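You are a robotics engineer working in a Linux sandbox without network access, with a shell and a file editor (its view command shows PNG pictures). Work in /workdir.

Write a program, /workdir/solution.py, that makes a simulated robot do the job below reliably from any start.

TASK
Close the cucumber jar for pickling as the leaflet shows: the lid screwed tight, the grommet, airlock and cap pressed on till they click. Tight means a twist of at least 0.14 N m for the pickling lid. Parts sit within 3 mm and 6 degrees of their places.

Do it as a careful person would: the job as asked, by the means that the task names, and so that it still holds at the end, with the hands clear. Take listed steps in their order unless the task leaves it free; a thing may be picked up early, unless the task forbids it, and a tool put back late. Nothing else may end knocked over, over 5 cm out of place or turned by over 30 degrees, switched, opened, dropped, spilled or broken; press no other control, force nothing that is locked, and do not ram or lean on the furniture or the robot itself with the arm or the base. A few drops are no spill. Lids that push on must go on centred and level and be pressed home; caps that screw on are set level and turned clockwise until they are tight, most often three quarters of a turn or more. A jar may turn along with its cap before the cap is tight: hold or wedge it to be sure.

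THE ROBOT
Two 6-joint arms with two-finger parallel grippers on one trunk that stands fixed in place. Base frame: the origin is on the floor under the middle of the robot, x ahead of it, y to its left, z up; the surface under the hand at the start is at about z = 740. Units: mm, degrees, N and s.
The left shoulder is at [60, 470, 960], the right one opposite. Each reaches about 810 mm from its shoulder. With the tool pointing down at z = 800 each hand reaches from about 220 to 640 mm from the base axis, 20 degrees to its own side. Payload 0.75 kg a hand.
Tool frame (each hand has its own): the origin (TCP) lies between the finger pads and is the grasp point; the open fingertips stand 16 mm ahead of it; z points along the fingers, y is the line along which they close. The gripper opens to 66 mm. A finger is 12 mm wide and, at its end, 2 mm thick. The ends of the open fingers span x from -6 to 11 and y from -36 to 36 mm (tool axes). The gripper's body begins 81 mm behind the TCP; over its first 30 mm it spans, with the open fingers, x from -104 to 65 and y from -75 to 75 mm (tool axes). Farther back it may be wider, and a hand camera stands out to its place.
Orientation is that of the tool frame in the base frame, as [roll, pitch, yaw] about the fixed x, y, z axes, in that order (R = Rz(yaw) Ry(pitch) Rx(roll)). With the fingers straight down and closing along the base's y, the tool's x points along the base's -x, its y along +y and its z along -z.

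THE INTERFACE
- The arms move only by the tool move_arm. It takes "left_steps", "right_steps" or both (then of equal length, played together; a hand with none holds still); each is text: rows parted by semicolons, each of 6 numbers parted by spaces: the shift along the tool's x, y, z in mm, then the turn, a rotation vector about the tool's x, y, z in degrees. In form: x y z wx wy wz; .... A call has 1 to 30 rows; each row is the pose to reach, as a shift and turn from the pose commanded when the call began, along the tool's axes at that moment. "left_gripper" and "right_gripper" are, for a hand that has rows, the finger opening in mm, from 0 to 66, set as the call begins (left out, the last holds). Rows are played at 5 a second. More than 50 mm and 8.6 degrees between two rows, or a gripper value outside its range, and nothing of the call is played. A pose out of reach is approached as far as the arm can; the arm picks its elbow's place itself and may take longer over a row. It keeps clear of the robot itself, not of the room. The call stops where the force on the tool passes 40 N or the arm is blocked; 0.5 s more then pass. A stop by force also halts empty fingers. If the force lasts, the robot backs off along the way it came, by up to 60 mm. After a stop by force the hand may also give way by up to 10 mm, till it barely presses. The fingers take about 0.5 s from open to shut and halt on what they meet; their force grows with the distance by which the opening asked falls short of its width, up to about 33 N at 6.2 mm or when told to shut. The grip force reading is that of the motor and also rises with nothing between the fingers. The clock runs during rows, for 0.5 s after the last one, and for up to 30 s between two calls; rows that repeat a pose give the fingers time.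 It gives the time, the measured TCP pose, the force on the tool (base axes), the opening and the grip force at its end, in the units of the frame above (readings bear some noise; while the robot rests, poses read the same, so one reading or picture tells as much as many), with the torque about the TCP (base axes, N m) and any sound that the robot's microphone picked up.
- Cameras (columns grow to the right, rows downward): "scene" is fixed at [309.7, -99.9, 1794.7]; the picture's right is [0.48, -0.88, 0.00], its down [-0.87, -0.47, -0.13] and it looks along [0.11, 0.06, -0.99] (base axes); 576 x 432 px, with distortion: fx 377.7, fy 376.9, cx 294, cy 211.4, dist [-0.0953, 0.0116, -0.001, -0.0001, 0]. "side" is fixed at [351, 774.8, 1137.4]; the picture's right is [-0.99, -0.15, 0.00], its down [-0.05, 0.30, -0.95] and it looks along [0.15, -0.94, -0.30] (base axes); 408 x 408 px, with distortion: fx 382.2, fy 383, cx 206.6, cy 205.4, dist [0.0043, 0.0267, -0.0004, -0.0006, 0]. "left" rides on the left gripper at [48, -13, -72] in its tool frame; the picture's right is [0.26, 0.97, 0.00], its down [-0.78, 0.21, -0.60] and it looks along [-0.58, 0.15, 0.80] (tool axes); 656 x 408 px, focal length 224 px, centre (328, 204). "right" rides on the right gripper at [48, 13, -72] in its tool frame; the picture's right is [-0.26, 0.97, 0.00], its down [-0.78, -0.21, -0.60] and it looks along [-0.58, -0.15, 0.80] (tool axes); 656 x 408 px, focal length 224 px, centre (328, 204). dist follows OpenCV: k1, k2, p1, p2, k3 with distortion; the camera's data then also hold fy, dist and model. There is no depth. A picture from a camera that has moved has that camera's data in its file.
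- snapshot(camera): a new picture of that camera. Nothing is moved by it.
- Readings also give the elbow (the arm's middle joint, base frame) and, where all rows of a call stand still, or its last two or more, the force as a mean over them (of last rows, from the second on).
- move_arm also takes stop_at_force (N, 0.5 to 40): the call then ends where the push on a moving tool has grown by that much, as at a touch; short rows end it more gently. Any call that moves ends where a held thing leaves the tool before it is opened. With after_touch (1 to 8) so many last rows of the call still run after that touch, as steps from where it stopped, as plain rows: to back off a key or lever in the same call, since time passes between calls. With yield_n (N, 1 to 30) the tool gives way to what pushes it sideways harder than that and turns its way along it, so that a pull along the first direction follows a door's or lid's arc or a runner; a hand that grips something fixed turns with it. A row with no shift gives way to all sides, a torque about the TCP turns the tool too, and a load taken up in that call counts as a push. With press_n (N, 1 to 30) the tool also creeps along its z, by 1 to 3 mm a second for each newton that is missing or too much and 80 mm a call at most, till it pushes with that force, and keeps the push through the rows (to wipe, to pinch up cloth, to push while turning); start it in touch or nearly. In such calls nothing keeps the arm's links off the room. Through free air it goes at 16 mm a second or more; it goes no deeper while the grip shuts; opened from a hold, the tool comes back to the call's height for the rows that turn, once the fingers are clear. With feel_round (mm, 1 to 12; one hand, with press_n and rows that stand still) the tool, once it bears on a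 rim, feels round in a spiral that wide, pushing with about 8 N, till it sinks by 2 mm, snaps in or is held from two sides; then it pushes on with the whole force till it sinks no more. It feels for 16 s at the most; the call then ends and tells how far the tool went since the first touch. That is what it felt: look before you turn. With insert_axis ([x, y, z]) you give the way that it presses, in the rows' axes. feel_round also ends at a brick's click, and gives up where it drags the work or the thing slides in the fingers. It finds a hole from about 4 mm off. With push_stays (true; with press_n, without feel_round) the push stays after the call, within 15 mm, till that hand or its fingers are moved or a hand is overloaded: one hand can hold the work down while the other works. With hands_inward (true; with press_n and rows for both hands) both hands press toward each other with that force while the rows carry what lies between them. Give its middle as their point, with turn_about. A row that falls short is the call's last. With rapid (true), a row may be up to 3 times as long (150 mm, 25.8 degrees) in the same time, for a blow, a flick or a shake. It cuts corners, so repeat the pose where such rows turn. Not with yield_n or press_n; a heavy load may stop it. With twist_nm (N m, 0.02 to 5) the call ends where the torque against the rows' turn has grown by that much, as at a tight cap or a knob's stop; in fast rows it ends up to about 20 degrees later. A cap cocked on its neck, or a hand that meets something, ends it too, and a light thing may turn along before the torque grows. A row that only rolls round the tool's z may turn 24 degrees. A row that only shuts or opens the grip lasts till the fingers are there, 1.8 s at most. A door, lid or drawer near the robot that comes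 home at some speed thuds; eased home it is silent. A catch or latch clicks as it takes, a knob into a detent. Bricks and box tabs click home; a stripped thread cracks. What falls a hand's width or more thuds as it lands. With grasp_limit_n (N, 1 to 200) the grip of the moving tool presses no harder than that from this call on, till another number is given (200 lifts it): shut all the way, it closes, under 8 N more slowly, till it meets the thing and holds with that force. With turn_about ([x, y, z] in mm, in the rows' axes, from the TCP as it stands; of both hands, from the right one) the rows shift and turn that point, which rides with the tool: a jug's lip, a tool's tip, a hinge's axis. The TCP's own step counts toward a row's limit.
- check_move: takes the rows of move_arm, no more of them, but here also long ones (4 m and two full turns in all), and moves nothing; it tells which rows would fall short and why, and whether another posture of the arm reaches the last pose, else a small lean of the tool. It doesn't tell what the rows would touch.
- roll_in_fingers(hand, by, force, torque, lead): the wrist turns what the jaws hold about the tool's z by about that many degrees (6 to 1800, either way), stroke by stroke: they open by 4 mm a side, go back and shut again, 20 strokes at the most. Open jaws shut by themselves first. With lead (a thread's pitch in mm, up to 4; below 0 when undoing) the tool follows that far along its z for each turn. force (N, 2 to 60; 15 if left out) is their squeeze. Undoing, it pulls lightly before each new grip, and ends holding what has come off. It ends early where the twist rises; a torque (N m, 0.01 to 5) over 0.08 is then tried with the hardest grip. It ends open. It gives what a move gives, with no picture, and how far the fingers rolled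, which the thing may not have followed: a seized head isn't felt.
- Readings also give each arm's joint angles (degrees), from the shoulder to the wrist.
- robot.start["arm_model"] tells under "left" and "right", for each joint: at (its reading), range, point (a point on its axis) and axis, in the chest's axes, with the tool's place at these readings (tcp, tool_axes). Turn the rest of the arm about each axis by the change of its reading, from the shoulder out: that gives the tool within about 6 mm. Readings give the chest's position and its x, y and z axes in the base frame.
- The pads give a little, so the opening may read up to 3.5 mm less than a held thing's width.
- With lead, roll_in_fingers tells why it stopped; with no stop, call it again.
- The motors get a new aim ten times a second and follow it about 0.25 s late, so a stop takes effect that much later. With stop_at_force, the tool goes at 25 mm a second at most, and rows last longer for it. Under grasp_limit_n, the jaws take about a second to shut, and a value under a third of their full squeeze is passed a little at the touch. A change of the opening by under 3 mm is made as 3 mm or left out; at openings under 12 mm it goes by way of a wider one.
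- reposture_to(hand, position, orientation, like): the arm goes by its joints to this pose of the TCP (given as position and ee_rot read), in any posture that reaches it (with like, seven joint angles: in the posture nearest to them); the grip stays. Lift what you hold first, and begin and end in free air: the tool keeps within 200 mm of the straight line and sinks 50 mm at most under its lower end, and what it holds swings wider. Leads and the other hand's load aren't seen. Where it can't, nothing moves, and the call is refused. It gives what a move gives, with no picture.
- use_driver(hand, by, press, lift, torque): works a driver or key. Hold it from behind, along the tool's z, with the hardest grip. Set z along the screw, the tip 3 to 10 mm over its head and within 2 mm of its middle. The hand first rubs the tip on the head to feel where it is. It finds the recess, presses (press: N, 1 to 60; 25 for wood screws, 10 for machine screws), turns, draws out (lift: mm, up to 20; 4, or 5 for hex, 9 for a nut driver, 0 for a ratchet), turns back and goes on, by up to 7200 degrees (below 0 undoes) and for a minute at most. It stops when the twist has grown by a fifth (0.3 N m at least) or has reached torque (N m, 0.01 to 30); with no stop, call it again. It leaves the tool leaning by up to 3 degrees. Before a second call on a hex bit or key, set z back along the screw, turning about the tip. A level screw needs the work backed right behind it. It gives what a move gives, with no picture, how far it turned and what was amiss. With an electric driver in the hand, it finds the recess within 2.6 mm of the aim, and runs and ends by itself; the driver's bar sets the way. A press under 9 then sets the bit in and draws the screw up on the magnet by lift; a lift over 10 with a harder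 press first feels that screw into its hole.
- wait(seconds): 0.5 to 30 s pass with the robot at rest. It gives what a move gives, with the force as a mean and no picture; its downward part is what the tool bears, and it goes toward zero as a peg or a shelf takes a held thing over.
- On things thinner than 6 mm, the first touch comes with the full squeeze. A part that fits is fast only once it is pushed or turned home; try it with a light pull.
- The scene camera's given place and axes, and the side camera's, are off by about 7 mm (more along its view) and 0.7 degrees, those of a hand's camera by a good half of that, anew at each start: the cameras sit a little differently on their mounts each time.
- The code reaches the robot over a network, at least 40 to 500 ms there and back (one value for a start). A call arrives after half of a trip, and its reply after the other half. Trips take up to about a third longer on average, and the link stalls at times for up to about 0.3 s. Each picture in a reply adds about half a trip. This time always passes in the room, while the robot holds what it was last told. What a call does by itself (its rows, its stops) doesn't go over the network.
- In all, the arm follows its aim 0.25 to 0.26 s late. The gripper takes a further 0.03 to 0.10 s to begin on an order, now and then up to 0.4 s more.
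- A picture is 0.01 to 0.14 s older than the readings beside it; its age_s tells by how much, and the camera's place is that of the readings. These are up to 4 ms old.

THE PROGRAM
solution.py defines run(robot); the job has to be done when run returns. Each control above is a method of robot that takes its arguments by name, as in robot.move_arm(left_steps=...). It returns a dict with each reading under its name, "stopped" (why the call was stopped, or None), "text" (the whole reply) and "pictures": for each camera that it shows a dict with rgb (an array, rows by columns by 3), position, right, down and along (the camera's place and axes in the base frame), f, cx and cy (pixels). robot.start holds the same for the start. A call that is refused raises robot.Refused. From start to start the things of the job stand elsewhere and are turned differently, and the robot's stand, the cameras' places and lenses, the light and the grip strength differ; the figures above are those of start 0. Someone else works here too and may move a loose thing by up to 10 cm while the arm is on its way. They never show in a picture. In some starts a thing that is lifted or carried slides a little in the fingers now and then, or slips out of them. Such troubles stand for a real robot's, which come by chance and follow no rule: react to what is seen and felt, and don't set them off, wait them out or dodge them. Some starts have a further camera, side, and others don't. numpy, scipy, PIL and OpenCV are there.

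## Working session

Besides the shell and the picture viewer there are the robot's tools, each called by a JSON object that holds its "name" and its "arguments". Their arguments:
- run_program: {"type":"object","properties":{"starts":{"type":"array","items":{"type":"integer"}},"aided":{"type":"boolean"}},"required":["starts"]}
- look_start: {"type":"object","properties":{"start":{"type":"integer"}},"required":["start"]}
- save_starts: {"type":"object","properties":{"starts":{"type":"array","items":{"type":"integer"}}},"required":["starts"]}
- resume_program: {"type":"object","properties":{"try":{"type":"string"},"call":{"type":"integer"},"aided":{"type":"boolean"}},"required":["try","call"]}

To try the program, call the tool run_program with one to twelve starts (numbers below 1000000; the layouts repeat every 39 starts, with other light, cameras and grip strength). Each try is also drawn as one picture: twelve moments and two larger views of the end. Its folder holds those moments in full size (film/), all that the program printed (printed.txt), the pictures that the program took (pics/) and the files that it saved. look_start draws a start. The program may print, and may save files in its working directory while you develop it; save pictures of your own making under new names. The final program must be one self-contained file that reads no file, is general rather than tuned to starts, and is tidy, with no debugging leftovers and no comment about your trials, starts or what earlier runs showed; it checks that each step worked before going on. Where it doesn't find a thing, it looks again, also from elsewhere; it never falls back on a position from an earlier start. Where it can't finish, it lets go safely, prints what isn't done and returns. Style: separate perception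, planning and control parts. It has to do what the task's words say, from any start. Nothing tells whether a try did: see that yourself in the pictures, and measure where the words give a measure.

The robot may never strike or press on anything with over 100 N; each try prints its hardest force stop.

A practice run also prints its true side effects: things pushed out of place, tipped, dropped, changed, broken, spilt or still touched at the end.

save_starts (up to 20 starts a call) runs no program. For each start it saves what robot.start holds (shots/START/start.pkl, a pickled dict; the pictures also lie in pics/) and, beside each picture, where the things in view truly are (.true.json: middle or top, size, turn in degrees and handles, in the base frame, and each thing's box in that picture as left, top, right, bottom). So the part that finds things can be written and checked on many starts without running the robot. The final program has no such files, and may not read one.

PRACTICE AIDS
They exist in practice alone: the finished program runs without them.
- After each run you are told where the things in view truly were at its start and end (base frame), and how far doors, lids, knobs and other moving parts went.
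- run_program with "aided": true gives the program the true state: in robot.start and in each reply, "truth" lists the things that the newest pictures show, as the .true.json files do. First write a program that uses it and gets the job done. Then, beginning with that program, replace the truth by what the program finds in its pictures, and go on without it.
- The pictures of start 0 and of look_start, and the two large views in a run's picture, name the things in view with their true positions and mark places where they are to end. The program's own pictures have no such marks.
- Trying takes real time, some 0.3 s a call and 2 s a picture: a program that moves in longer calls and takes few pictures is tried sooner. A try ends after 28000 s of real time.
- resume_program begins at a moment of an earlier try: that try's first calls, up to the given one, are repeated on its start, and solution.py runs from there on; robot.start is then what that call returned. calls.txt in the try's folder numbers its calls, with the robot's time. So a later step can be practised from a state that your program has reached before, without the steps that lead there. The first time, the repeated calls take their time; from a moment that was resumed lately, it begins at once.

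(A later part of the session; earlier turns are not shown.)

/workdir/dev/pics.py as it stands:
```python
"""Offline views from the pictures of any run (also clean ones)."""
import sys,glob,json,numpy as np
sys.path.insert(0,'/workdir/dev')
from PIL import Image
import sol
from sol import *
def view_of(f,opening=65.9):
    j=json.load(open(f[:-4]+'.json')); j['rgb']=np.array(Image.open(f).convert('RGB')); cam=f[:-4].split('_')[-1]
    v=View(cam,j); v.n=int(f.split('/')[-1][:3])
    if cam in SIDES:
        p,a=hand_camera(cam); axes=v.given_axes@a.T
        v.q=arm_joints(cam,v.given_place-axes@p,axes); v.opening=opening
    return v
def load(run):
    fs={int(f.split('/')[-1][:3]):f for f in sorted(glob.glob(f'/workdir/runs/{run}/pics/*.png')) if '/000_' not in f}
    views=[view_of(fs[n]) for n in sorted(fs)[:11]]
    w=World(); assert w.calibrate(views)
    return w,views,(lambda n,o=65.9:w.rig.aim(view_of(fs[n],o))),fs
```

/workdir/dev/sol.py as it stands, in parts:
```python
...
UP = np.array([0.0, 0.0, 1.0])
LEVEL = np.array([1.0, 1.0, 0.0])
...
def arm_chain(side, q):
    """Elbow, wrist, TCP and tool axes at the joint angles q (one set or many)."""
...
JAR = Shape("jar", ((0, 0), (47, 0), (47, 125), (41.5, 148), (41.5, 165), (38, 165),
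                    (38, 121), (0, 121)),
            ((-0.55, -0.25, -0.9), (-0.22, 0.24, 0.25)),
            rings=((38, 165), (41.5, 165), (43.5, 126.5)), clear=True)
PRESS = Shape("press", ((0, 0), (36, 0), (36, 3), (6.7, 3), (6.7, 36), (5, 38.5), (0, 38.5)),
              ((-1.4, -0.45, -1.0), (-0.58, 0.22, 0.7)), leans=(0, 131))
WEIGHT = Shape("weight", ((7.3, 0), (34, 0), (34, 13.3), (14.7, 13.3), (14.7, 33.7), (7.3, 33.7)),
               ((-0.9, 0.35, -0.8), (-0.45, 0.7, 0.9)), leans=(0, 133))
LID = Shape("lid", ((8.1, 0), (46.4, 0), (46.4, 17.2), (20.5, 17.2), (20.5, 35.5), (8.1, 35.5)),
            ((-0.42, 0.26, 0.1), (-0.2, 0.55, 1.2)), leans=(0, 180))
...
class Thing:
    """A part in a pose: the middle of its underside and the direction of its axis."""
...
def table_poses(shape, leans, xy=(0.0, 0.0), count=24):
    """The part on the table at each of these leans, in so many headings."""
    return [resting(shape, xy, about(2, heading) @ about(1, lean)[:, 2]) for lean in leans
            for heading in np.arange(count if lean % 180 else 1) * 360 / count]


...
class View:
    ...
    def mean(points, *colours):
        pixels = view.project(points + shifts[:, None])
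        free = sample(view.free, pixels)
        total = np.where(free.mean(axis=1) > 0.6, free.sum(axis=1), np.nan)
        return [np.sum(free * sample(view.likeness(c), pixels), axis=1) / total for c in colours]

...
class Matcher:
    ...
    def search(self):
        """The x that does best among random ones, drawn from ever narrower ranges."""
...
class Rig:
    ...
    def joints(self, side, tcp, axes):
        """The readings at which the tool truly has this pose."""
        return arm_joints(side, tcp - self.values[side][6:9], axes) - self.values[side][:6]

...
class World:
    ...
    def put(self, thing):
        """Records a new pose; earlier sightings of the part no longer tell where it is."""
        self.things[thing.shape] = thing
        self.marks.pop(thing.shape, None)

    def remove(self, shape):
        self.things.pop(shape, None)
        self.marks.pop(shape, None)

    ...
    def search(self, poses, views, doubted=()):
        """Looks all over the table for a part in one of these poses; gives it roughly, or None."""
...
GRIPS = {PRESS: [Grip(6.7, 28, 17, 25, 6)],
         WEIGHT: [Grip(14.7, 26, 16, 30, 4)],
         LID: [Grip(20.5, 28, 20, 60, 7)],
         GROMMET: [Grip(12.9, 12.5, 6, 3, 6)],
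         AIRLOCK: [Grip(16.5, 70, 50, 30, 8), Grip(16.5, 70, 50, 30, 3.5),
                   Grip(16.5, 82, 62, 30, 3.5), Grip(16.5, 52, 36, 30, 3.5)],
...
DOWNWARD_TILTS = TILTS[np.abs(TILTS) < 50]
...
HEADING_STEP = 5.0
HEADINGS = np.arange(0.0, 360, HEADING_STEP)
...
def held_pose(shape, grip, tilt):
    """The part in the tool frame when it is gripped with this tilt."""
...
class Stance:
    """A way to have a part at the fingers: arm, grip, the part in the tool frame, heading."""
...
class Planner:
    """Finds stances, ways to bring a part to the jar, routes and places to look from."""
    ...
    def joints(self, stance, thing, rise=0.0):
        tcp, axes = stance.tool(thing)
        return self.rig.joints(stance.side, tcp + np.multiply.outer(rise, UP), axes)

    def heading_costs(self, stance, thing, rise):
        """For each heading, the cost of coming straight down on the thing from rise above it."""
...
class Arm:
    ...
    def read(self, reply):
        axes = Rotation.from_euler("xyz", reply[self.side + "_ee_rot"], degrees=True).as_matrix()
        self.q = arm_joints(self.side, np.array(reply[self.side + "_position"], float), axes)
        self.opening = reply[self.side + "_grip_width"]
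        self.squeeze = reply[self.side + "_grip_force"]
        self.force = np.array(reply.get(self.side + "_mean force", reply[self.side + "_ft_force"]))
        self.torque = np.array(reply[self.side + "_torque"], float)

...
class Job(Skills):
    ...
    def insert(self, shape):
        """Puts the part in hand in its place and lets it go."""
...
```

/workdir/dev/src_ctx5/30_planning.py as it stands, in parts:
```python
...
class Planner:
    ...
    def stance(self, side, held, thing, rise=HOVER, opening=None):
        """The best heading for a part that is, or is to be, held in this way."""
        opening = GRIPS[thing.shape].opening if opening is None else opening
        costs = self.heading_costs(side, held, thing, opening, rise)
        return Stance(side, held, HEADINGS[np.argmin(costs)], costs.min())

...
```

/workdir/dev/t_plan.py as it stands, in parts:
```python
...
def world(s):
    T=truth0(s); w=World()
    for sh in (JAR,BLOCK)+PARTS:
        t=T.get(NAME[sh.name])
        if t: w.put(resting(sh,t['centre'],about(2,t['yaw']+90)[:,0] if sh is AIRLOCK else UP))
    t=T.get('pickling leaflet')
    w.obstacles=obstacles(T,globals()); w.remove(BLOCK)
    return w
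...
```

{"name": "run_program", "arguments": {"starts": [216,217,218,219,220,221,222,223]}}

```text
start 216: the program ran to its end; ended at 510 s after 324 calls; force stops 0; side effects: none; picture: runs/056_start216/film.png
truly, at the start (base frame, mm): cucumber jar middle [541.0, 197.0, 822.0], turned 72.0 degrees; pickle press middle [359.0, 26.0, 759.0], turned 177.0 degrees; pickling weight middle [486.0, 343.0, 757.0], turned -126.0 degrees; airlock float middle [640.0, 42.0, 761.0], turned 99.0 degrees; pickling lid middle [510.0, 40.0, 758.0], turned -34.0 degrees; grommet middle [397.0, -92.0, 748.0], turned -48.0 degrees; airlock middle [417.0, -261.0, 757.0], turned 145.0 degrees; airlock cap middle [313.0, -179.0, 746.0], turned 117.0 degrees; airlock block middle [500.0, -150.0, 754.0], turned -90.0 degrees
truly, at the end (base frame, mm): cucumber jar middle [542.0, 197.0, 822.0], turned 74.0 degrees; pickle press middle [542.0, 196.0, 881.0], turned -157.0 degrees; pickling weight middle [542.0, 197.0, 883.0], turned -140.0 degrees; airlock float middle [540.0, 198.0, 972.0], turned 94.0 degrees; pickling lid middle [542.0, 197.0, 909.0], turned -113.0 degrees; grommet middle [542.0, 197.0, 928.0], turned 23.0 degrees; airlock middle [542.0, 197.0, 963.0], turned 155.0 degrees; airlock cap middle [542.0, 197.0, 1007.0], turned 168.0 degrees
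press: in place
weight: in place
lid: tight, with a twist of 0.45 N m read at the wrist
lid: in place
grommet: in place
airlock: in place
float: in place
cap: in place

start 217: the program ran to its end; ended at 515 s after 368 calls; force stops 0; side effects: none; picture: runs/056_start217/film.png
truly, at the start (base frame, mm): cucumber jar middle [354.0, -207.0, 822.0], turned -27.0 degrees; pickle press middle [344.0, 181.0, 759.0], turned 47.0 degrees; pickling weight middle [355.0, 339.0, 757.0], turned 164.0 degrees; airlock float middle [592.0, -202.0, 761.0], turned 136.0 degrees; pickling lid middle [483.0, -15.0, 758.0], turned 180.0 degrees; grommet middle [503.0, -337.0, 748.0], turned 90.0 degrees; airlock middle [433.0, -110.0, 757.0], turned -76.0 degrees; airlock cap middle [580.0, 12.0, 746.0], turned 60.0 degrees; airlock block middle [500.0, -200.0, 754.0], turned -90.0 degrees; pickling leaflet middle [741.0, 54.0, 873.0], turned -90.0 degrees
truly, at the end (base frame, mm): cucumber jar middle [355.0, -208.0, 822.0], turned -28.0 degrees; pickle press middle [356.0, -208.0, 881.0], turned 12.0 degrees; pickling weight middle [356.0, -209.0, 883.0], turned 109.0 degrees; airlock float middle [355.0, -209.0, 971.0], turned 151.0 degrees; pickling lid middle [355.0, -208.0, 909.0], turned 86.0 degrees; grommet middle [355.0, -208.0, 928.0], turned 109.0 degrees; airlock middle [355.0, -208.0, 962.0], turned 136.0 degrees; airlock cap middle [355.0, -208.0, 1007.0], turned 70.0 degrees
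press: in place
weight: in place
lid: tight, with a twist of 0.49 N m read at the wrist
lid: in place
grommet: in place
airlock: in place
float: in place
cap: in place

start 218: the program ran to its end; ended at 466 s after 305 calls; force stops 0; side effects: none; picture: runs/056_start218/film.png
truly, at the start (base frame, mm): cucumber jar middle [300.0, -27.0, 822.0], turned -4.0 degrees; pickle press middle [222.0, 166.0, 759.0], turned -172.0 degrees; pickling weight middle [326.0, 304.0, 757.0], turned -130.0 degrees; airlock float middle [260.0, -209.0, 761.0], turned 5.0 degrees; pickling lid middle [392.0, 118.0, 758.0], turned -173.0 degrees; grommet middle [301.0, -242.0, 748.0], turned -3.0 degrees; airlock middle [433.0, -77.0, 757.0], turned -102.0 degrees; airlock cap middle [239.0, -286.0, 746.0], turned 87.0 degrees; airlock block middle [400.0, -200.0, 754.0], turned -90.0 degrees; pickling leaflet middle [658.0, -55.0, 873.0], turned -88.0 degrees
truly, at the end (base frame, mm): cucumber jar middle [302.0, -27.0, 823.0], turned -6.0 degrees; pickle press middle [301.0, -28.0, 881.0], turned -74.0 degrees; pickling weight middle [301.0, -27.0, 883.0], turned -167.0 degrees; airlock float middle [301.0, -27.0, 971.0], turned 9.0 degrees; pickling lid middle [302.0, -27.0, 909.0], turned 80.0 degrees; grommet middle [302.0, -27.0, 928.0], turned 100.0 degrees; airlock middle [302.0, -27.0, 962.0], turned -23.0 degrees; airlock cap middle [302.0, -27.0, 1007.0], turned -174.0 degrees
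press: in place
weight: in place
lid: tight, with a twist of 0.36 N m read at the wrist
lid: in place
grommet: in place
airlock: in place
float: in place
cap: in place

start 219: the program ran to its end; ended at 577 s after 338 calls; force stops 0; side effects: none; picture: runs/056_start219/film.png
truly, at the start (base frame, mm): cucumber jar middle [297.0, -121.0, 822.0], turned 33.0 degrees; pickle press middle [257.0, 149.0, 759.0], turned -63.0 degrees; pickling weight middle [304.0, 347.0, 757.0], turned 130.0 degrees; airlock float middle [492.0, -81.0, 761.0], turned 32.0 degrees; pickling lid middle [450.0, 66.0, 758.0], turned 18.0 degrees; grommet middle [274.0, 39.0, 748.0], turned -41.0 degrees; airlock middle [401.0, -417.0, 757.0], turned 47.0 degrees; airlock cap middle [484.0, -231.0, 746.0], turned 82.0 degrees; airlock block middle [400.0, -250.0, 754.0], turned -90.0 degrees; pickling leaflet middle [676.0, -102.0, 873.0], turned -92.0 degrees
truly, at the end (base frame, mm): cucumber jar middle [298.0, -121.0, 822.0], turned 32.0 degrees; pickle press middle [298.0, -121.0, 881.0], turned -99.0 degrees; pickling weight middle [298.0, -120.0, 883.0], turned 178.0 degrees; airlock float middle [297.0, -121.0, 971.0], turned 8.0 degrees; pickling lid middle [298.0, -121.0, 909.0], turned -73.0 degrees; grommet middle [298.0, -121.0, 928.0], turned 32.0 degrees; airlock middle [298.0, -121.0, 962.0], turned -122.0 degrees; airlock cap middle [298.0, -121.0, 1007.0], turned -79.0 degrees; pinwheel middle [330.0, 806.0, 755.0], turned -100.0 degrees
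press: in place
weight: in place
lid: tight, with a twist of 0.32 N m read at the wrist
lid: in place
grommet: in place
airlock: in place
float: the float is not between the fingers
float: in place
cap: the cap is no longer in the fingers as it was taken
cap: in place

start 220: the program ran to its end; ended at 905 s after 519 calls; force stops 0; side effects: none; picture: runs/056_start220/film.png
truly, at the start (base frame, mm): cucumber jar middle [512.0, 60.0, 822.0], turned 7.0 degrees; pickle press middle [384.0, 204.0, 759.0], turned -58.0 degrees; pickling weight middle [384.0, 22.0, 757.0], turned -177.0 degrees; airlock float middle [484.0, -139.0, 761.0], turned -131.0 degrees; pickling lid middle [551.0, 290.0, 758.0], turned -102.0 degrees; grommet middle [541.0, -46.0, 748.0], turned -152.0 degrees; airlock middle [597.0, -336.0, 757.0], turned -75.0 degrees; airlock cap middle [451.0, -312.0, 746.0], turned 31.0 degrees; airlock block middle [550.0, -200.0, 754.0], turned -90.0 degrees
truly, at the end (base frame, mm): cucumber jar middle [538.0, 64.0, 822.0], turned -27.0 degrees; pickle press middle [537.0, 65.0, 881.0], turned -87.0 degrees; pickling weight middle [536.0, 65.0, 883.0], turned 158.0 degrees; airlock float middle [537.0, 64.0, 971.0], turned -102.0 degrees; pickling lid middle [538.0, 64.0, 909.0], turned 95.0 degrees; grommet middle [538.0, 64.0, 928.0], turned -113.0 degrees; airlock middle [538.0, 64.0, 962.0], turned -129.0 degrees; airlock cap middle [538.0, 64.0, 1007.0], turned -129.0 degrees
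press: in place
weight: in place
lid: the lid is not where it was
lid: a pose is out of reach
lid: the lid is not where it was
lid: tight, with a twist of 0.64 N m read at the wrist
lid: in place
grommet: in place
airlock: in place
float: in place
cap: a pose is out of reach
cap: the cap does not show in its place
cap: in place

start 221: the program ran to its end; ended at 666 s after 362 calls; force stops 0; side effects: none; picture: runs/056_start221/film.png
truly, at the start (base frame, mm): cucumber jar middle [338.0, 306.0, 822.0], turned -80.0 degrees; pickle press middle [373.0, 135.0, 759.0], turned -51.0 degrees; pickling weight middle [497.0, 345.0, 757.0], turned 53.0 degrees; airlock float middle [563.0, -246.0, 761.0], turned -145.0 degrees; pickling lid middle [518.0, 134.0, 758.0], turned -80.0 degrees; grommet middle [526.0, -103.0, 748.0], turned 114.0 degrees; airlock middle [471.0, -34.0, 757.0], turned 111.0 degrees; airlock cap middle [356.0, -90.0, 746.0], turned 2.0 degrees; airlock block middle [500.0, -200.0, 754.0], turned -90.0 degrees
truly, at the end (base frame, mm): cucumber jar middle [336.0, 307.0, 822.0], turned -88.0 degrees; pickle press middle [336.0, 306.0, 881.0], turned -44.0 degrees; pickling weight middle [336.0, 307.0, 883.0], turned 30.0 degrees; airlock float middle [336.0, 308.0, 971.0], turned -73.0 degrees; pickling lid middle [336.0, 307.0, 909.0], turned -173.0 degrees; grommet middle [336.0, 307.0, 928.0], turned -166.0 degrees; airlock middle [336.0, 307.0, 962.0], turned 33.0 degrees; airlock cap middle [336.0, 307.0, 1007.0], turned 32.0 degrees
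press: in place
weight: in place
lid: tight, with a twist of 0.65 N m read at the wrist
lid: in place
grommet: in place
airlock: in place
float: in place
cap: in place

start 222: the program ran to its end; ended at 462 s after 309 calls; force stops 0; side effects: none; picture: runs/056_start222/film.png
truly, at the start (base frame, mm): cucumber jar middle [356.0, -168.0, 822.0], turned 152.0 degrees; pickle press middle [351.0, -29.0, 759.0], turned 81.0 degrees; pickling weight middle [406.0, 199.0, 757.0], turned -92.0 degrees; airlock float middle [462.0, -73.0, 761.0], turned -33.0 degrees; pickling lid middle [557.0, 70.0, 758.0], turned 98.0 degrees; grommet middle [516.0, -49.0, 748.0], turned -177.0 degrees; airlock middle [527.0, -319.0, 757.0], turned -10.0 degrees; airlock cap middle [397.0, -400.0, 746.0], turned 50.0 degrees; airlock block middle [560.0, -195.0, 754.0], turned -99.0 degrees
truly, at the end (base frame, mm): cucumber jar middle [355.0, -169.0, 823.0], turned 144.0 degrees; pickle press middle [355.0, -169.0, 881.0], turned 64.0 degrees; pickling weight middle [355.0, -168.0, 883.0], turned -136.0 degrees; airlock float middle [356.0, -169.0, 971.0], turned 28.0 degrees; pickling lid middle [355.0, -169.0, 909.0], turned -59.0 degrees; grommet middle [355.0, -169.0, 928.0], turned 25.0 degrees; airlock middle [355.0, -169.0, 962.0], turned 176.0 degrees; airlock cap middle [355.0, -169.0, 1007.0], turned 86.0 degrees; pinwheel middle [350.0, 806.0, 755.0], turned 11.0 degrees
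press: in place
weight: in place
lid: tight, with a twist of 0.60 N m read at the wrist
lid: in place
grommet: in place
airlock: in place
float: in place
cap: in place

start 223: the program ran to its end; ended at 562 s after 340 calls; force stops 0; side effects: none; picture: runs/056_start223/film.png
truly, at the start (base frame, mm): cucumber jar middle [319.0, 117.0, 822.0], turned -150.0 degrees; pickle press middle [524.0, 238.0, 759.0], turned -89.0 degrees; pickling weight middle [226.0, -82.0, 757.0], turned 151.0 degrees; airlock float middle [462.0, -257.0, 761.0], turned 9.0 degrees; pickling lid middle [360.0, 358.0, 758.0], turned -154.0 degrees; grommet middle [317.0, -206.0, 748.0], turned 33.0 degrees; airlock middle [455.0, 89.0, 757.0], turned -178.0 degrees; airlock cap middle [330.0, -90.0, 746.0], turned -21.0 degrees; airlock block middle [400.0, -200.0, 754.0], turned -90.0 degrees; pickling leaflet middle [652.0, -46.0, 873.0], turned -107.0 degrees; box of canning salt middle [785.0, 460.0, 830.0], turned -81.0 degrees
truly, at the end (base frame, mm): cucumber jar middle [365.0, 194.0, 822.0], turned -161.0 degrees; pickle press middle [365.0, 193.0, 881.0], turned -109.0 degrees; pickling weight middle [365.0, 193.0, 883.0], turned -100.0 degrees; airlock float middle [365.0, 194.0, 971.0], turned 63.0 degrees; pickling lid middle [365.0, 194.0, 909.0], turned 91.0 degrees; grommet middle [365.0, 194.0, 928.0], turned 114.0 degrees; airlock middle [365.0, 194.0, 962.0], turned -95.0 degrees; airlock cap middle [365.0, 194.0, 1006.0], turned -9.0 degrees
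press: in place
weight: in place
lid: tight, with a twist of 0.67 N m read at the wrist
lid: in place
grommet: in place
airlock: in place
float: in place
cap: in place
```

```bash
cd /workdir; cat > /tmp/t2.py <<'E'
import sys; sys.path.insert(0,'/workdir/dev')
from pics import *
np.set_printoptions(precision=1,suppress=True)
run=sys.argv[1]
fs=[f for f in sorted(glob.glob(f'/workdir/runs/{run}/pics/*.png')) if '/000_' not in f]
snaps=[l.split() for l in open(f'/workdir/runs/{run}/calls.txt') if 'snapshot' in l]
print(len(fs),len(snaps))
for f,s in zip(fs,snaps):
    j=json.load(open(f[:-4]+'.json')); v=view_of(f)
    if v.q is None: continue
    tcp=arm_chain(v.camera,v.q)[2]
    if int(sys.argv[2])<=float(s[1])<=int(sys.argv[3]): print(f.split('/')[-1],'call',s[0],'t',s[1],'tcp',tcp.round(),'q',v.q.round())
E
python3 /tmp/t2.py 056_start220 130 520
```

```text
113 113
094_left.png call 75 t 133.3 tcp [ 473.   15. 1014.] q [50. 49. 23. -6. 90.  1.]
098_right.png call 78 t 143.4 tcp [500.  46. 981.] q [50. 48. 36. -1. 60.  2.]
103_left.png call 82 t 154.4 tcp [518.  69. 935.] q [42. 42. 51. -3. 68. -7.]
119_left.png call 96 t 173.0 tcp [518.  66. 892.] q [42. 43. 57. -2. 60. -8.]
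124_left.png call 101 t 180.3 tcp [511.  77. 982.] q [42. 39. 48. -3. 75. -7.]
137_left.png call 112 t 196.7 tcp [509.  75. 980.] q [42. 39. 48. -3. 74. -7.]
140_left.png call 114 t 200.9 tcp [554. 290. 834.] q [ 20.  31.  92.  -0.  37. -11.]
144_left.png call 118 t 207.3 tcp [586. 283. 919.] q [21. 51. 36. -5. 97. -3.]
146_left.png call 120 t 210.3 tcp [577. 332. 858.] q [ 16.  61.  29.  -4. 106.  -2.]
149_left.png call 122 t 213.1 tcp [474. 313. 848.] q [22. 38. 76. -3. 84.  3.]
151_left.png call 124 t 220.4 tcp [ 262.  199. 1060.] q [51. -2. 92.  4. 93. 51.]
154_left.png call 126 t 224.9 tcp [541. 348. 853.] q [16. 48. 55. -4. 94. -2.]
156_left.png call 128 t 227.8 tcp [420. 348. 848.] q [20. 27. 96. -3. 75.  1.]
158_left.png call 130 t 231.7 tcp [513. 338. 832.] q [ 20.  26. 100. -14.  42.  24.]
160_left.png call 132 t 234.3 tcp [509. 338. 782.] q [ 20.  32. 102. -16.  35.  27.]
165_left.png call 136 t 240.2 tcp [511. 337. 830.] q [ 20.  26. 101. -14.  41.  24.]
167_left.png call 138 t 243.9 tcp [565. 167. 995.] q [ 32.  42.  39.  -2.  85. -12.]
170_left.png call 141 t 248.7 tcp [518.  68. 952.] q [43. 49. 35. -5. 83. -1.]
186_left.png call 155 t 267.3 tcp [518.  67. 931.] q [43. 47. 42. -5. 76. -1.]
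190_left.png call 159 t 273.1 tcp [ 495.   94. 1012.] q [43. 42. 35. -5. 92. -1.]
192_left.png call 161 t 276.8 tcp [521.  66. 973.] q [ 48.  51.  30. -22.  86.  45.]
206_left.png call 173 t 298.3 tcp [522.  64. 954.] q [ 48.  53.  29. -22.  87.  45.]
217_left.png call 183 t 316.9 tcp [525.  63. 943.] q [ 48.  55.  26. -22.  87.  44.]
230_left.png call 195 t 337.5 tcp [529.  62. 946.] q [ 48.  58.  21. -22.  90.  43.]
231_left.png call 196 t 338.5 tcp [529.  63. 944.] q [ 48.  58.  21. -22.  90.  43.]
234_left.png call 199 t 343.8 tcp [527.  71. 994.] q [41. 46. 33. -3. 83. -7.]
236_left.png call 201 t 346.3 tcp [ 522.   76. 1005.] q [41. 43. 37. -3. 81. -7.]
238_left.png call 203 t 348.6 tcp [ 522.   76. 1005.] q [41. 43. 37. -3. 81. -7.]
241_left.png call 205 t 353.9 tcp [ 522.   75. 1003.] q [41. 42. 38. -3. 81. -7.]
243_left.png call 207 t 357.7 tcp [526.  65. 965.] q [ 50.  54.  27. -30.  88.  56.]
256_left.png call 219 t 379.5 tcp [530.  63. 938.] q [ 50.  58.  25. -30.  88.  56.]
257_left.png call 220 t 380.6 tcp [530.  64. 936.] q [ 50.  58.  25. -30.  88.  56.]
270_left.png call 232 t 402.2 tcp [532.  61. 948.] q [ 50.  59.  21. -30.  89.  55.]
271_left.png call 233 t 403.2 tcp [532.  61. 948.] q [ 50.  59.  21. -30.  89.  55.]
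274_left.png call 236 t 408.9 tcp [525.  72. 988.] q [42. 45. 35. -3. 82. -7.]
276_left.png call 238 t 411.5 tcp [ 529.   76. 1000.] q [42. 46. 32. -5. 84. -3.]
278_left.png call 240 t 413.6 tcp [ 530.   76. 1001.] q [42. 46. 32. -5. 83. -3.]
281_left.png call 242 t 419.0 tcp [ 530.   75. 1004.] q [42. 45. 32. -5. 83. -3.]
283_left.png call 244 t 422.5 tcp [537.  68. 969.] q [ 49.  52.  30. -28.  83.  51.]
294_left.png call 254 t 441.7 tcp [ 515.   69. 1002.] q [ 35.  50.  24.  19.  92. -52.]
297_right.png call 257 t 451.4 tcp [530. -77. 853.] q [ 45.  45.  65. -22.  49.  49.]
300_right.png call 260 t 455.6 tcp [533. -55. 767.] q [ 50.  55.  69. -51.  36.  80.]
304_right.png call 264 t 463.1 tcp [536. -52. 814.] q [ 50.  50.  68. -46.  39.  74.]
307_right.png call 266 t 467.7 tcp [ 484.   24. 1043.] q [50. 34. 52. -2. 52.  3.]
310_right.png call 269 t 472.1 tcp [531.  56. 957.] q [48. 52. 37. -0. 49.  1.]
322_right.png call 281 t 488.8 tcp [ 510.   32. 1053.] q [48. 42. 36. -1. 60.  1.]
326_left.png call 284 t 498.6 tcp [540.  68. 982.] q [41. 40. 48. -5. 66. -2.]
```

View /workdir/runs/056_start220/film.png

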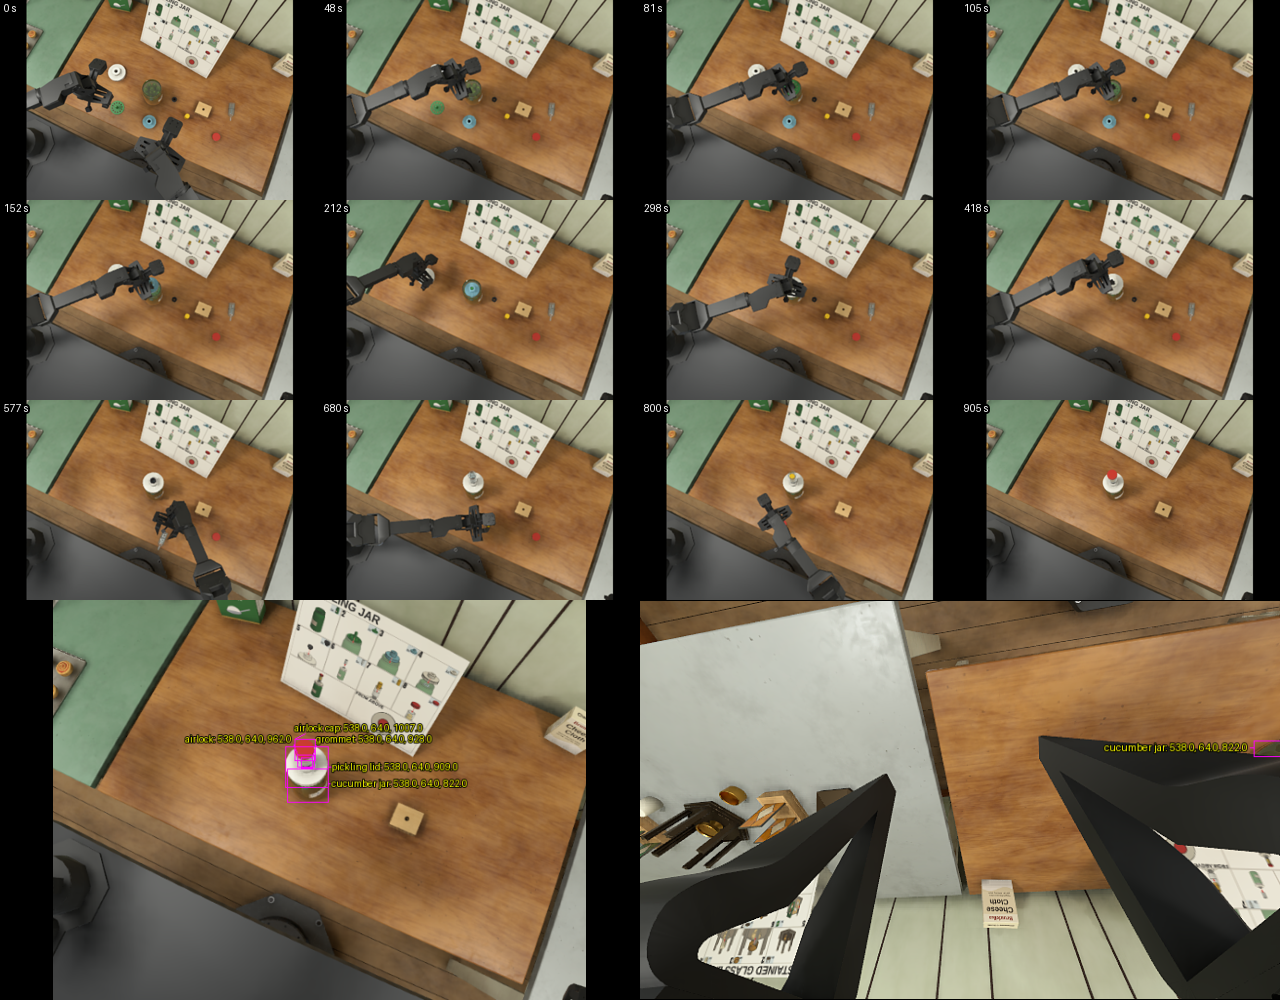

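```bash
cd /workdir && cat > dev/t_drag.py <<'E'
"""Jar drift and turn during the screwing, against the stroke's stance."""
import sys,glob,pickle,re,numpy as np
rows=[]
for run in sorted(sum((glob.glob(f'/workdir/runs/{p}*') for p in sys.argv[1:]),[])):
    try: f=open(run+'/rec.pkl','rb'); log=open(run+'/log.txt').read().splitlines()
    except Exception: continue
    a=[l for l in log if ' STROKE' in l]; b=[l for l in log if 'CHECKPOINT grommet' in l]
    if not(a and b): continue
    n0,n1=int(a[0].split()[0]),int(b[0].split()[0]); T={};H=[];Q=[]
    side=a[0].split()[3]
    while True:
        try: n,kw,r=pickle.load(f)
        except Exception: break
        for t in r.get('truth') or []: T[t['name']]=t
        H.append(T.get('cucumber jar'))
        if n0+2<len(H)<n1-3 and side+'_joint angles' in r and r[side+'_grip_force']>15: Q.append(r[side+'_joint angles'])
        if len(H)>n1+3: break
    j0,j1=H[n0],H[min(n1,len(H)-1)]; d=np.subtract(j1['centre'],j0['centre'])[:2]; Q=np.array(Q)
    rows.append((Q[:,3].min(),run[-12:],int(run.split('start')[1])%39,j0['centre'][:2],' '.join(a[0].split()[3:]),len(a),d,(j1['yaw']-j0['yaw']+180)%360-180))
for r in sorted(rows): print('q3min %3.0f'%r[0],*r[1:])
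E
python3 dev/t_drag.py 029 03 04 05 | cut -c1-150
```

```text
q3min  32 /048_start88 10 [572.0, -77.0] right tilt 30 head 85 cost 6.1 95.0 1 [-1.  1.] -4.0
q3min  32 /036_start49 10 [572.0, -78.0] right tilt 30 head 85 cost 6.0 95.0 1 [-1.  1.] 0.0
q3min  32 /048_start85 7 [547.0, -52.0] right tilt 30 head 85 cost 7.4 90.0 3 [-1.  0.] -6.0
q3min  34 /039_start71 32 [471.0, -49.0] right tilt 18 head 110 cost 4.8 130.0 1 [1. 0.] -1.0
q3min  34 052_start110 32 [471.0, -49.0] right tilt 18 head 110 cost 4.8 125.0 1 [-1.  1.] -7.0
q3min  34 /030_start42 3 [483.0, -21.0] right tilt 24 head 100 cost 6.0 105.0 1 [ 0. -1.] 3.0
q3min  34 /038_start64 25 [512.0, 59.0] left tilt 24 head 0 cost 5.7 85.0 1 [4. 1.] -6.0
q3min  35 /039_start64 25 [512.0, 59.0] left tilt 24 head 0 cost 5.6 85.0 1 [5. 2.] -8.0
q3min  35 /030_start41 2 [510.0, -70.0] right tilt 18 head 100 cost 3.9 120.0 1 [ 1. -3.] -4.0
q3min  35 /030_start46 7 [496.0, -53.0] right tilt 18 head 95 cost 4.3 105.0 1 [-2. -2.] -10.0
q3min  36 051_start103 25 [512.0, 60.0] left tilt 24 head 0 cost 5.6 85.0 1 [3. 1.] -4.0
q3min  36 36_start1016 2 [510.0, -69.0] right tilt 18 head 100 cost 3.9 120.0 1 [ 1. -4.] -5.0
q3min  38 /029_start32 32 [471.0, -50.0] right tilt 18 head 105 cost 4.9 120.0 1 [1. 1.] 1.0
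q3min  41 /029_start29 29 [459.0, -72.0] right tilt 6 head 125 cost 3.6 160.0 1 [ 0. -1.] 0.0
q3min  42 /050_start99 21 [542.0, 197.0] left tilt 6 head 50 cost 2.6 160.0 1 [0. 0.] 1.0
q3min  42 /038_start60 21 [542.0, 198.0] left tilt 6 head 50 cost 2.6 160.0 1 [ 0. -1.] 0.0
q3min  42 /048_start91 13 [534.0, -187.0] right tilt 0 head 150 cost 2.8 160.0 1 [ 0. -1.] -9.0
q3min  42 051_start107 29 [459.0, -73.0] right tilt 6 head 125 cost 3.6 160.0 1 [0. 0.] -8.0
q3min  47 /037_start52 13 [534.0, -188.0] right tilt 6 head 110 cost 2.5 160.0 1 [0. 1.] -1.0
q3min  48 /038_start62 23 [300.0, -27.0] left tilt 6 head 20 cost 2.5 160.0 1 [ 1. -1.] 1.0
q3min  48 051_start101 23 [300.0, -27.0] left tilt 6 head 20 cost 2.5 160.0 1 [0. 1.] -3.0
q3min  48 /029_start37 37 [500.0, -141.0] right tilt 0 head 120 cost 2.5 160.0 1 [ 0. -2.] -3.0
q3min  49 /040_start76 37 [500.0, -141.0] right tilt 0 head 120 cost 2.5 160.0 1 [0. 0.] 0.0
q3min  49 052_start115 37 [501.0, -140.0] right tilt 0 head 120 cost 2.5 160.0 1 [-1. -3.] -4.0
q3min  51 /039_start59 20 [449.0, -92.0] right tilt 0 head 125 cost 3.4 160.0 1 [-1. -1.] -5.0
q3min  52 /037_start59 20 [449.0, -92.0] right tilt 0 head 125 cost 3.4 160.0 1 [-2.  0.] -7.0
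q3min  52 /050_start98 20 [449.0, -92.0] right tilt 0 head 125 cost 3.4 160.0 1 [ 0. -1.] -2.0
q3min  53 /036_start51 12 [386.0, -48.0] right tilt 0 head 135 cost 2.4 160.0 1 [ 0. -3.] -10.0
q3min  53 /048_start90 12 [386.0, -48.0] right tilt 0 head 135 cost 2.4 160.0 1 [-1.  0.] -4.0
q3min  54 /029_start35 35 [471.0, -116.0] right tilt 0 head 125 cost 2.4 160.0 1 [ 0. -1.] -1.0
q3min  54 /037_start53 14 [337.0, 18.0] left tilt 0 head 20 cost 2.4 160.0 1 [0. 0.] 0.0
q3min  54 /050_start92 14 [338.0, 18.0] left tilt 0 head 20 cost 2.4 160.0 1 [0. 0.] -6.0
q3min  54 /040_start74 35 [471.0, -116.0] right tilt 0 head 125 cost 2.4 160.0 1 [0. 0.] -1.0
q3min  54 052_start113 35 [471.0, -116.0] right tilt 0 head 125 cost 2.4 160.0 1 [ 0. -2.] -3.0
q3min  62 /037_start58 19 [487.0, -191.0] right tilt 0 head 110 cost 2.4 160.0 1 [ 0. -1.] -2.0
q3min  62 /050_start97 19 [487.0, -190.0] right tilt 0 head 110 cost 2.4 160.0 1 [-1.  1.] -5.0
q3min  63 /036_start44 5 [336.0, -29.0] right tilt 0 head 140 cost 2.4 160.0 1 [0. 0.] -6.0
q3min  63 /050_start93 15 [346.0, -51.0] right tilt 0 head 135 cost 3.4 160.0 1 [ 0. -1.] 0.0
q3min  65 /037_start54 15 [346.0, -51.0] right tilt 0 head 135 cost 3.4 160.0 1 [0. 0.] -5.0
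q3min  66 /029_start36 36 [391.0, -86.0] right tilt 0 head 130 cost 2.4 160.0 1 [-1.  0.] -3.0
q3min  66 052_start114 36 [390.0, -86.0] right tilt 0 head 130 cost 2.4 160.0 1 [0. 1.] -2.0
q3min  66 /040_start75 36 [390.0, -86.0] right tilt 0 head 130 cost 2.4 160.0 1 [0. 0.] -1.0
q3min  73 /036_start50 11 [403.0, 121.0] left tilt 0 head 35 cost 2.4 160.0 1 [-1.  0.] -1.0
q3min  73 /039_start70 31 [268.0, -33.0] right tilt 0 head 145 cost 2.4 160.0 1 [0. 0.] 0.0
q3min  73 /048_start89 11 [402.0, 122.0] left tilt 0 head 35 cost 2.4 160.0 1 [0. 0.] -1.0
q3min  73 /030_start45 6 [424.0, -154.0] right tilt 0 head 120 cost 2.4 160.0 1 [-1.  0.] 0.0
q3min  73 /040_start45 6 [425.0, -155.0] right tilt 0 head 120 cost 2.4 160.0 1 [-1. -1.] -1.0
q3min  73 /048_start84 6 [423.0, -154.0] right tilt 0 head 120 cost 2.4 160.0 1 [0. 0.] 0.0
q3min  74 /037_start55 16 [238.0, -20.0] right tilt 0 head 150 cost 2.4 160.0 1 [ 1. -1.] -3.0
q3min  74 /050_start94 16 [238.0, -20.0] right tilt 0 head 150 cost 2.4 160.0 1 [ 0. -1.] -5.0
q3min  76 /030_start43 4 [353.0, -89.0] right tilt 0 head 130 cost 3.4 160.0 1 [-1. -1.] -5.0
q3min  78 052_start111 33 [369.0, -119.0] right tilt 0 head 130 cost 3.4 160.0 1 [0. 0.] 0.0
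q3min  79 /039_start72 33 [369.0, -120.0] right tilt 0 head 130 cost 3.4 160.0 1 [0. 0.] -1.0
q3min  79 052_start112 34 [402.0, -154.0] right tilt 0 head 125 cost 2.4 160.0 1 [-1. -4.] -13.0
q3min  80 /029_start33 33 [369.0, -120.0] right tilt 0 head 130 cost 3.4 160.0 1 [-1.  0.] 0.0
q3min  80 /029_start34 34 [402.0, -154.0] right tilt 0 head 125 cost 2.4 160.0 1 [0. 0.] 0.0
q3min  80 /040_start73 34 [402.0, -154.0] right tilt 0 head 125 cost 2.4 160.0 1 [ 0. -1.] -1.0
q3min  81 /040_start77 38 [417.0, -185.0] right tilt 0 head 120 cost 2.4 160.0 1 [ 0. -2.] -2.0
q3min  82 /029_start38 38 [418.0, -185.0] right tilt 0 head 120 cost 2.4 160.0 1 [-1. -1.] -2.0
q3min  83 052_start109 31 [321.0, -103.0] right tilt 0 head 135 cost 2.5 160.0 1 [0. 0.] 0.0
q3min  84 /030_start40 1 [408.0, -172.0] right tilt 0 head 125 cost 2.4 160.0 1 [-2. -2.] -11.0
q3min  86 36_start1071 18 [335.0, -132.0] right tilt 0 head 130 cost 2.4 160.0 1 [0. 0.] -1.0
q3min  86 /037_start57 18 [335.0, -132.0] right tilt 0 head 130 cost 2.4 160.0 1 [0. 0.] 0.0
q3min  86 /037_start56 17 [359.0, -140.0] right tilt 0 head 130 cost 2.4 160.0 1 [-1. -1.] -5.0
q3min  87 /050_start96 18 [337.0, -133.0] right tilt 0 head 130 cost 2.4 160.0 1 [0. 0.] -1.0
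q3min  87 /050_start95 17 [360.0, -140.0] right tilt 0 head 130 cost 2.4 160.0 1 [ 0. -2.] -2.0
q3min  87 /036_start48 9 [337.0, -137.0] right tilt 0 head 130 cost 3.4 160.0 1 [1. 0.] 0.0
q3min  87 /038_start67 28 [319.0, 117.0] left tilt 0 head 25 cost 2.4 160.0 1 [1. 0.] -2.0
q3min  88 /048_start87 9 [338.0, -137.0] right tilt 0 head 130 cost 3.4 160.0 1 [-1.  1.] -2.0
q3min  88 051_start106 28 [319.0, 117.0] left tilt 0 head 25 cost 2.4 160.0 1 [0. 0.] -1.0
q3min  90 /038_start66 27 [355.0, -168.0] right tilt 0 head 125 cost 3.4 160.0 1 [0. 0.] 0.0
q3min  91 051_start105 27 [356.0, -168.0] right tilt 0 head 125 cost 3.4 160.0 1 [-1. -1.] -6.0
q3min  92 051_start102 24 [298.0, -121.0] right tilt 0 head 135 cost 2.4 160.0 1 [0. 0.] 0.0
q3min  92 /038_start63 24 [298.0, -121.0] right tilt 0 head 135 cost 2.4 160.0 1 [-1.  0.] 0.0
q3min  97 /030_start39 0 [415.0, -275.0] right tilt 0 head 105 cost 2.4 160.0 1 [-1.  0.] -2.0
q3min  97 /040_start78 0 [415.0, -274.0] right tilt 0 head 105 cost 2.4 160.0 1 [-1.  0.] -9.0
q3min  97 /040_start39 0 [415.0, -274.0] right tilt 0 head 105 cost 2.4 160.0 1 [-1.  0.] -8.0
q3min  97 051_start100 22 [356.0, -207.0] right tilt 0 head 120 cost 2.4 160.0 1 [ 0. -1.] 0.0
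q3min  97 /038_start61 22 [355.0, -207.0] right tilt 0 head 120 cost 2.4 160.0 1 [0. 0.] 0.0
q3min  97 /039_start61 22 [355.0, -207.0] right tilt 0 head 120 cost 2.4 160.0 1 [-1. -1.] -2.0
q3min  98 /036_start47 8 [360.0, -204.0] right tilt 0 head 120 cost 2.4 160.0 1 [0. 1.] -4.0
q3min  99 /039_start47 8 [360.0, -204.0] right tilt 0 head 120 cost 2.4 160.0 1 [0. 0.] -2.0
q3min  99 /048_start86 8 [360.0, -204.0] right tilt 0 head 120 cost 2.4 160.0 1 [-1. -1.] -4.0
q3min 102 /039_start69 30 [277.0, -153.0] right tilt 0 head 135 cost 3.4 160.0 1 [0. 0.] -1.0
q3min 103 052_start108 30 [276.0, -153.0] right tilt 0 head 135 cost 3.4 160.0 1 [0. 0.] 0.0
q3min 118 /038_start65 26 [338.0, 307.0] left tilt 0 head 45 cost 2.4 160.0 1 [-1.  0.] -1.0
q3min 118 051_start104 26 [338.0, 306.0] left tilt 0 head 45 cost 2.4 160.0 1 [0. 0.] 0.0
```

```bash
cd /workdir && cat > /tmp/t3.py <<'E'
import sys; sys.path.insert(0,'/workdir/dev')
from pics import *
np.set_printoptions(precision=0,suppress=True,linewidth=160)
def options(P,lid,side):
    grip, out = GRIPS[LID][0], []
    for arm, tilt in product(P.world.hands, DOWNWARD_TILTS):
        stance = Stance(arm, grip, held_pose(LID, grip, tilt), HEADINGS)
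        costs, q = P.heading_costs(stance, lid, 25), P.joints(stance, lid)
        smooth = np.abs(q - np.roll(q, 1, axis=0)).max(axis=1) < 2.5 * HEADING_STEP
        smooth &= np.roll(costs, 1) < 9
        for start in np.flatnonzero(costs < 9):
            steps = np.argmin(np.r_[smooth[start - np.arange(int(160 / HEADING_STEP))], False])
            span = steps * HEADING_STEP
            if span >= 30:
                i=start - np.arange(steps + 1); mean = costs[i].mean()
                out.append((round(300 / span + (tilt / 20)**2 + 0.5 * mean + (arm != side),2),arm,tilt,HEADINGS[start],span,q[i][::max(steps//6,1),2]))
    return sorted(out,key=lambda o:o[0])
for run,side in (('056_start220','left'),('051_start103','left')):
    w,views,V,fs=load(run)
    jar=w.search(table_poses(JAR,(0,)),views); w.put(jar); print(run,jar.foot, {s:w.rig.__dict__[s] for s in w.rig.__dict__ if s in('offsets','errors')})
    for s in (PRESS,WEIGHT): w.remove(s)
    lid=Thing(LID,jar.foot*LEVEL+899*UP); w.put(lid); w.stack.append(LID); P=Planner(w)
    seen=set()
    for o in options(P,lid,side):
        if o[1:3] not in seen: seen.add(o[1:3]); print('  ',*o)
E
python3 /tmp/t3.py; grep -E "STROKE|swung|fit p.* lid" runs/051_start103/log.txt | tail -32 | cut -c1-120
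```

```text
056_start220 [520.  51. 740.] {}
   5.22 left 24.0 5.0 95.0 [34. 46. 52. 54. 53. 48. 39.]
   5.49 left 30.0 15.0 115.0 [33. 49. 58. 63. 64. 62. 56. 45.]
   6.3 left 36.0 20.0 125.0 [33. 57. 69. 73. 70. 61. 41.]
   7.18 left 18.0 345.0 55.0 [34. 36. 38. 39. 40. 40. 40. 40. 39. 38. 36. 34.]
   9.49 left -30.0 130.0 50.0 [66. 65. 64. 62. 60. 58. 55. 51. 47. 42. 35.]
   9.86 left -36.0 130.0 55.0 [74. 73. 72. 70. 68. 65. 62. 59. 54. 49. 43. 35.]
   10.08 left 42.0 315.0 60.0 [80. 78. 75. 70. 63. 54. 40.]
   10.29 left -24.0 130.0 40.0 [56. 55. 54. 53. 51. 48. 45. 42. 37.]
   10.67 right 42.0 80.0 65.0 [35. 45. 50. 52. 51. 47. 39.]
   10.95 left -42.0 130.0 55.0 [81. 80. 79. 77. 74. 72. 68. 65. 60. 55. 49. 41.]
   12.1 left 48.0 305.0 55.0 [85. 83. 81. 79. 76. 72. 68. 64. 59. 52. 45. 34.]
   12.27 left -48.0 125.0 55.0 [86. 84. 82. 80. 77. 74. 69. 65. 59. 53. 46. 35.]
   13.81 right 36.0 65.0 35.0 [34. 37. 38. 39. 39. 38. 35. 32.]
   15.96 right 48.0 45.0 35.0 [61. 60. 59. 56. 53. 49. 44. 37.]
   16.65 right -48.0 270.0 35.0 [34. 42. 48. 53. 57. 59. 61. 62.]
051_start103 [519.  53. 740.] {}
   5.21 left 24.0 5.0 95.0 [35. 46. 52. 54. 53. 48. 39.]
   5.5 left 30.0 15.0 115.0 [33. 50. 59. 63. 64. 62. 56. 45.]
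   6.3 left 36.0 20.0 125.0 [34. 57. 69. 73. 70. 61. 41.]
   7.17 left 18.0 345.0 55.0 [34. 37. 38. 39. 40. 41. 41. 40. 39. 38. 36. 34.]
   9.49 left -30.0 130.0 50.0 [66. 65. 64. 62. 60. 58. 55. 51. 47. 42. 35.]
   9.86 left -36.0 130.0 55.0 [74. 73. 72. 70. 68. 65. 62. 58. 54. 49. 43. 35.]
   10.08 left 42.0 315.0 60.0 [80. 79. 75. 70. 63. 54. 40.]
   10.29 left -24.0 130.0 40.0 [56. 55. 54. 53. 51. 48. 45. 42. 37.]
   10.76 left -42.0 205.0 60.0 [31. 49. 60. 69. 75. 79. 81.]
   10.88 right 42.0 80.0 65.0 [35. 45. 50. 51. 50. 46. 38.]
   12.11 left 48.0 305.0 55.0 [85. 83. 81. 79. 76. 72. 68. 64. 58. 52. 44. 34.]
   12.27 left -48.0 125.0 55.0 [86. 84. 82. 80. 77. 73. 69. 65. 59. 53. 45. 35.]
   14.15 right 36.0 65.0 35.0 [33. 36. 38. 38. 38. 37. 35. 31.]
   15.97 right 48.0 45.0 35.0 [60. 60. 58. 56. 53. 48. 43. 36.]
   16.66 right -48.0 270.0 35.0 [34. 42. 48. 53. 56. 59. 61. 62.]
113 172.8     fit p113 lid 0.82/0.69/0.81 d [-0.2 -0.  -0.6] 1.5 deg foot [519.9  50.9 914.1] 
119 179.9     fit p119 lid 0.73/0.68/0.79 d [-0.7  0.4 -0.3] 0.9 deg foot [519.9  51.7 898.9] 
119 179.9     fit p119 lid 0.72/0.68/0.79 d [-0.7  0.4 -0.6] 0.4 deg foot [520.   51.6 898.6] 
119 179.9     fit p119 lid 0.80/0.68/0.79 d [-0.6  0.3 -0.6] 0.2 deg foot [520.1  51.6 898.5] 
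123 184.8     fit p123 lid 0.87/0.83/1.00 d [ 0.2 -0.   1.3] 0.8 deg foot [520.9  51.1 900.3] 
123 184.8 STROKE left tilt 24 head 0 cost 5.6 85.0
125 188.3     fit p125 lid 0.72/0.92/0.90 d [ 2.3 -0.5 -0.1] 0.0 deg foot [523.2  50.6 900.3] 
130 198.2     swung 73.0 0.06
134 204.2     fit p134 lid 0.75/0.92/0.90 d [ 0.8 -0.3 -0. ] 0.0 deg foot [524.   50.3 899. ] 
142 217.6     swung 73.0 0.06
146 223.5     fit p146 lid 0.67/0.93/0.91 d [0.7 0.6 0.1] 0.0 deg foot [524.7  50.9 897.9] 
151 233.4     swung 73.0 0.08
155 239.3     fit p155 lid 0.85/0.92/0.92 d [-0.1  0.2 -0. ] 0.0 deg foot [524.5  51.1 896.6] 
163 252.0     swung 73.0 0.07
167 258.1     fit p167 lid 0.71/0.93/0.91 d [ 1.5  0.5 -0. ] 0.0 deg foot [526.   51.6 895.4] 
172 267.7     swung 73.0 0.06
176 273.7     fit p176 lid 0.71/0.93/0.92 d [ 0.   0.  -0.2] 0.0 deg foot [526.   51.6 893.9] 
181 283.2     swung 73.0 0.15
185 289.1     fit p185 lid 0.70/0.92/0.92 d [0.4 0.2 0. ] 0.0 deg foot [526.5  51.9 892.7] 
190 297.3     swung 15.0 -0.08
191 299.1     swung 25.0 0.45
196 304.6     fit p196 lid 0.94/0.90/0.95 d [-1.9  1.  -0.4] 0.9 deg foot [524.6  52.9 891.9] 
209 337.2     fit p209 lid 0.83/0.91/1.00 d [-1.1  0.6 -0.6] 0.0 deg foot [523.5  53.5 891.3] 
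212 341.1     fit p212 lid 0.94/0.34/0.85 d [-0.1  0.   0.2] 0.0 deg foot [523.4  53.5 891.5] 
219 349.7     fit p219 lid 0.88/0.75/1.00 d [0.1 0.  0.2] 0.0 deg foot [523.4  53.6 891.7] 
222 359.4     fit p222 lid 0.82/0.69/1.00 d [ 0.1 -0.7  0.5] 0.0 deg foot [523.6  52.9 892.3] 
240 383.3     fit p240 lid 0.83/0.66/1.00 d [ 0.4 -0.2  0.1] 0.0 deg foot [523.9  52.7 892.4] 
269 451.6     fit p269 lid 0.95/0.72/1.00 d [-1.9  1.1  0.3] 0.0 deg foot [522.   53.8 892.7] 
272 455.6     fit p272 lid 0.83/0.29/0.96 d [-0.3  0.8  0.2] 0.0 deg foot [521.8  54.6 892.9] 
313 520.4     fit p313 lid 0.91/0.57/1.00 d [ 1.6  0.4 -0.7] 0.0 deg foot [523.3  55.  892.2] 
342 568.2     fit p342 lid 0.92/0.56/1.00 d [-0.2 -0.  -0.1] 0.0 deg foot [523.5  54.4 892.1] 
363 598.7     fit p363 lid 0.93/0.56/1.00 d [-0.9  0.3  0.6] 0.0 deg foot [522.2  54.1 892.7] 
```

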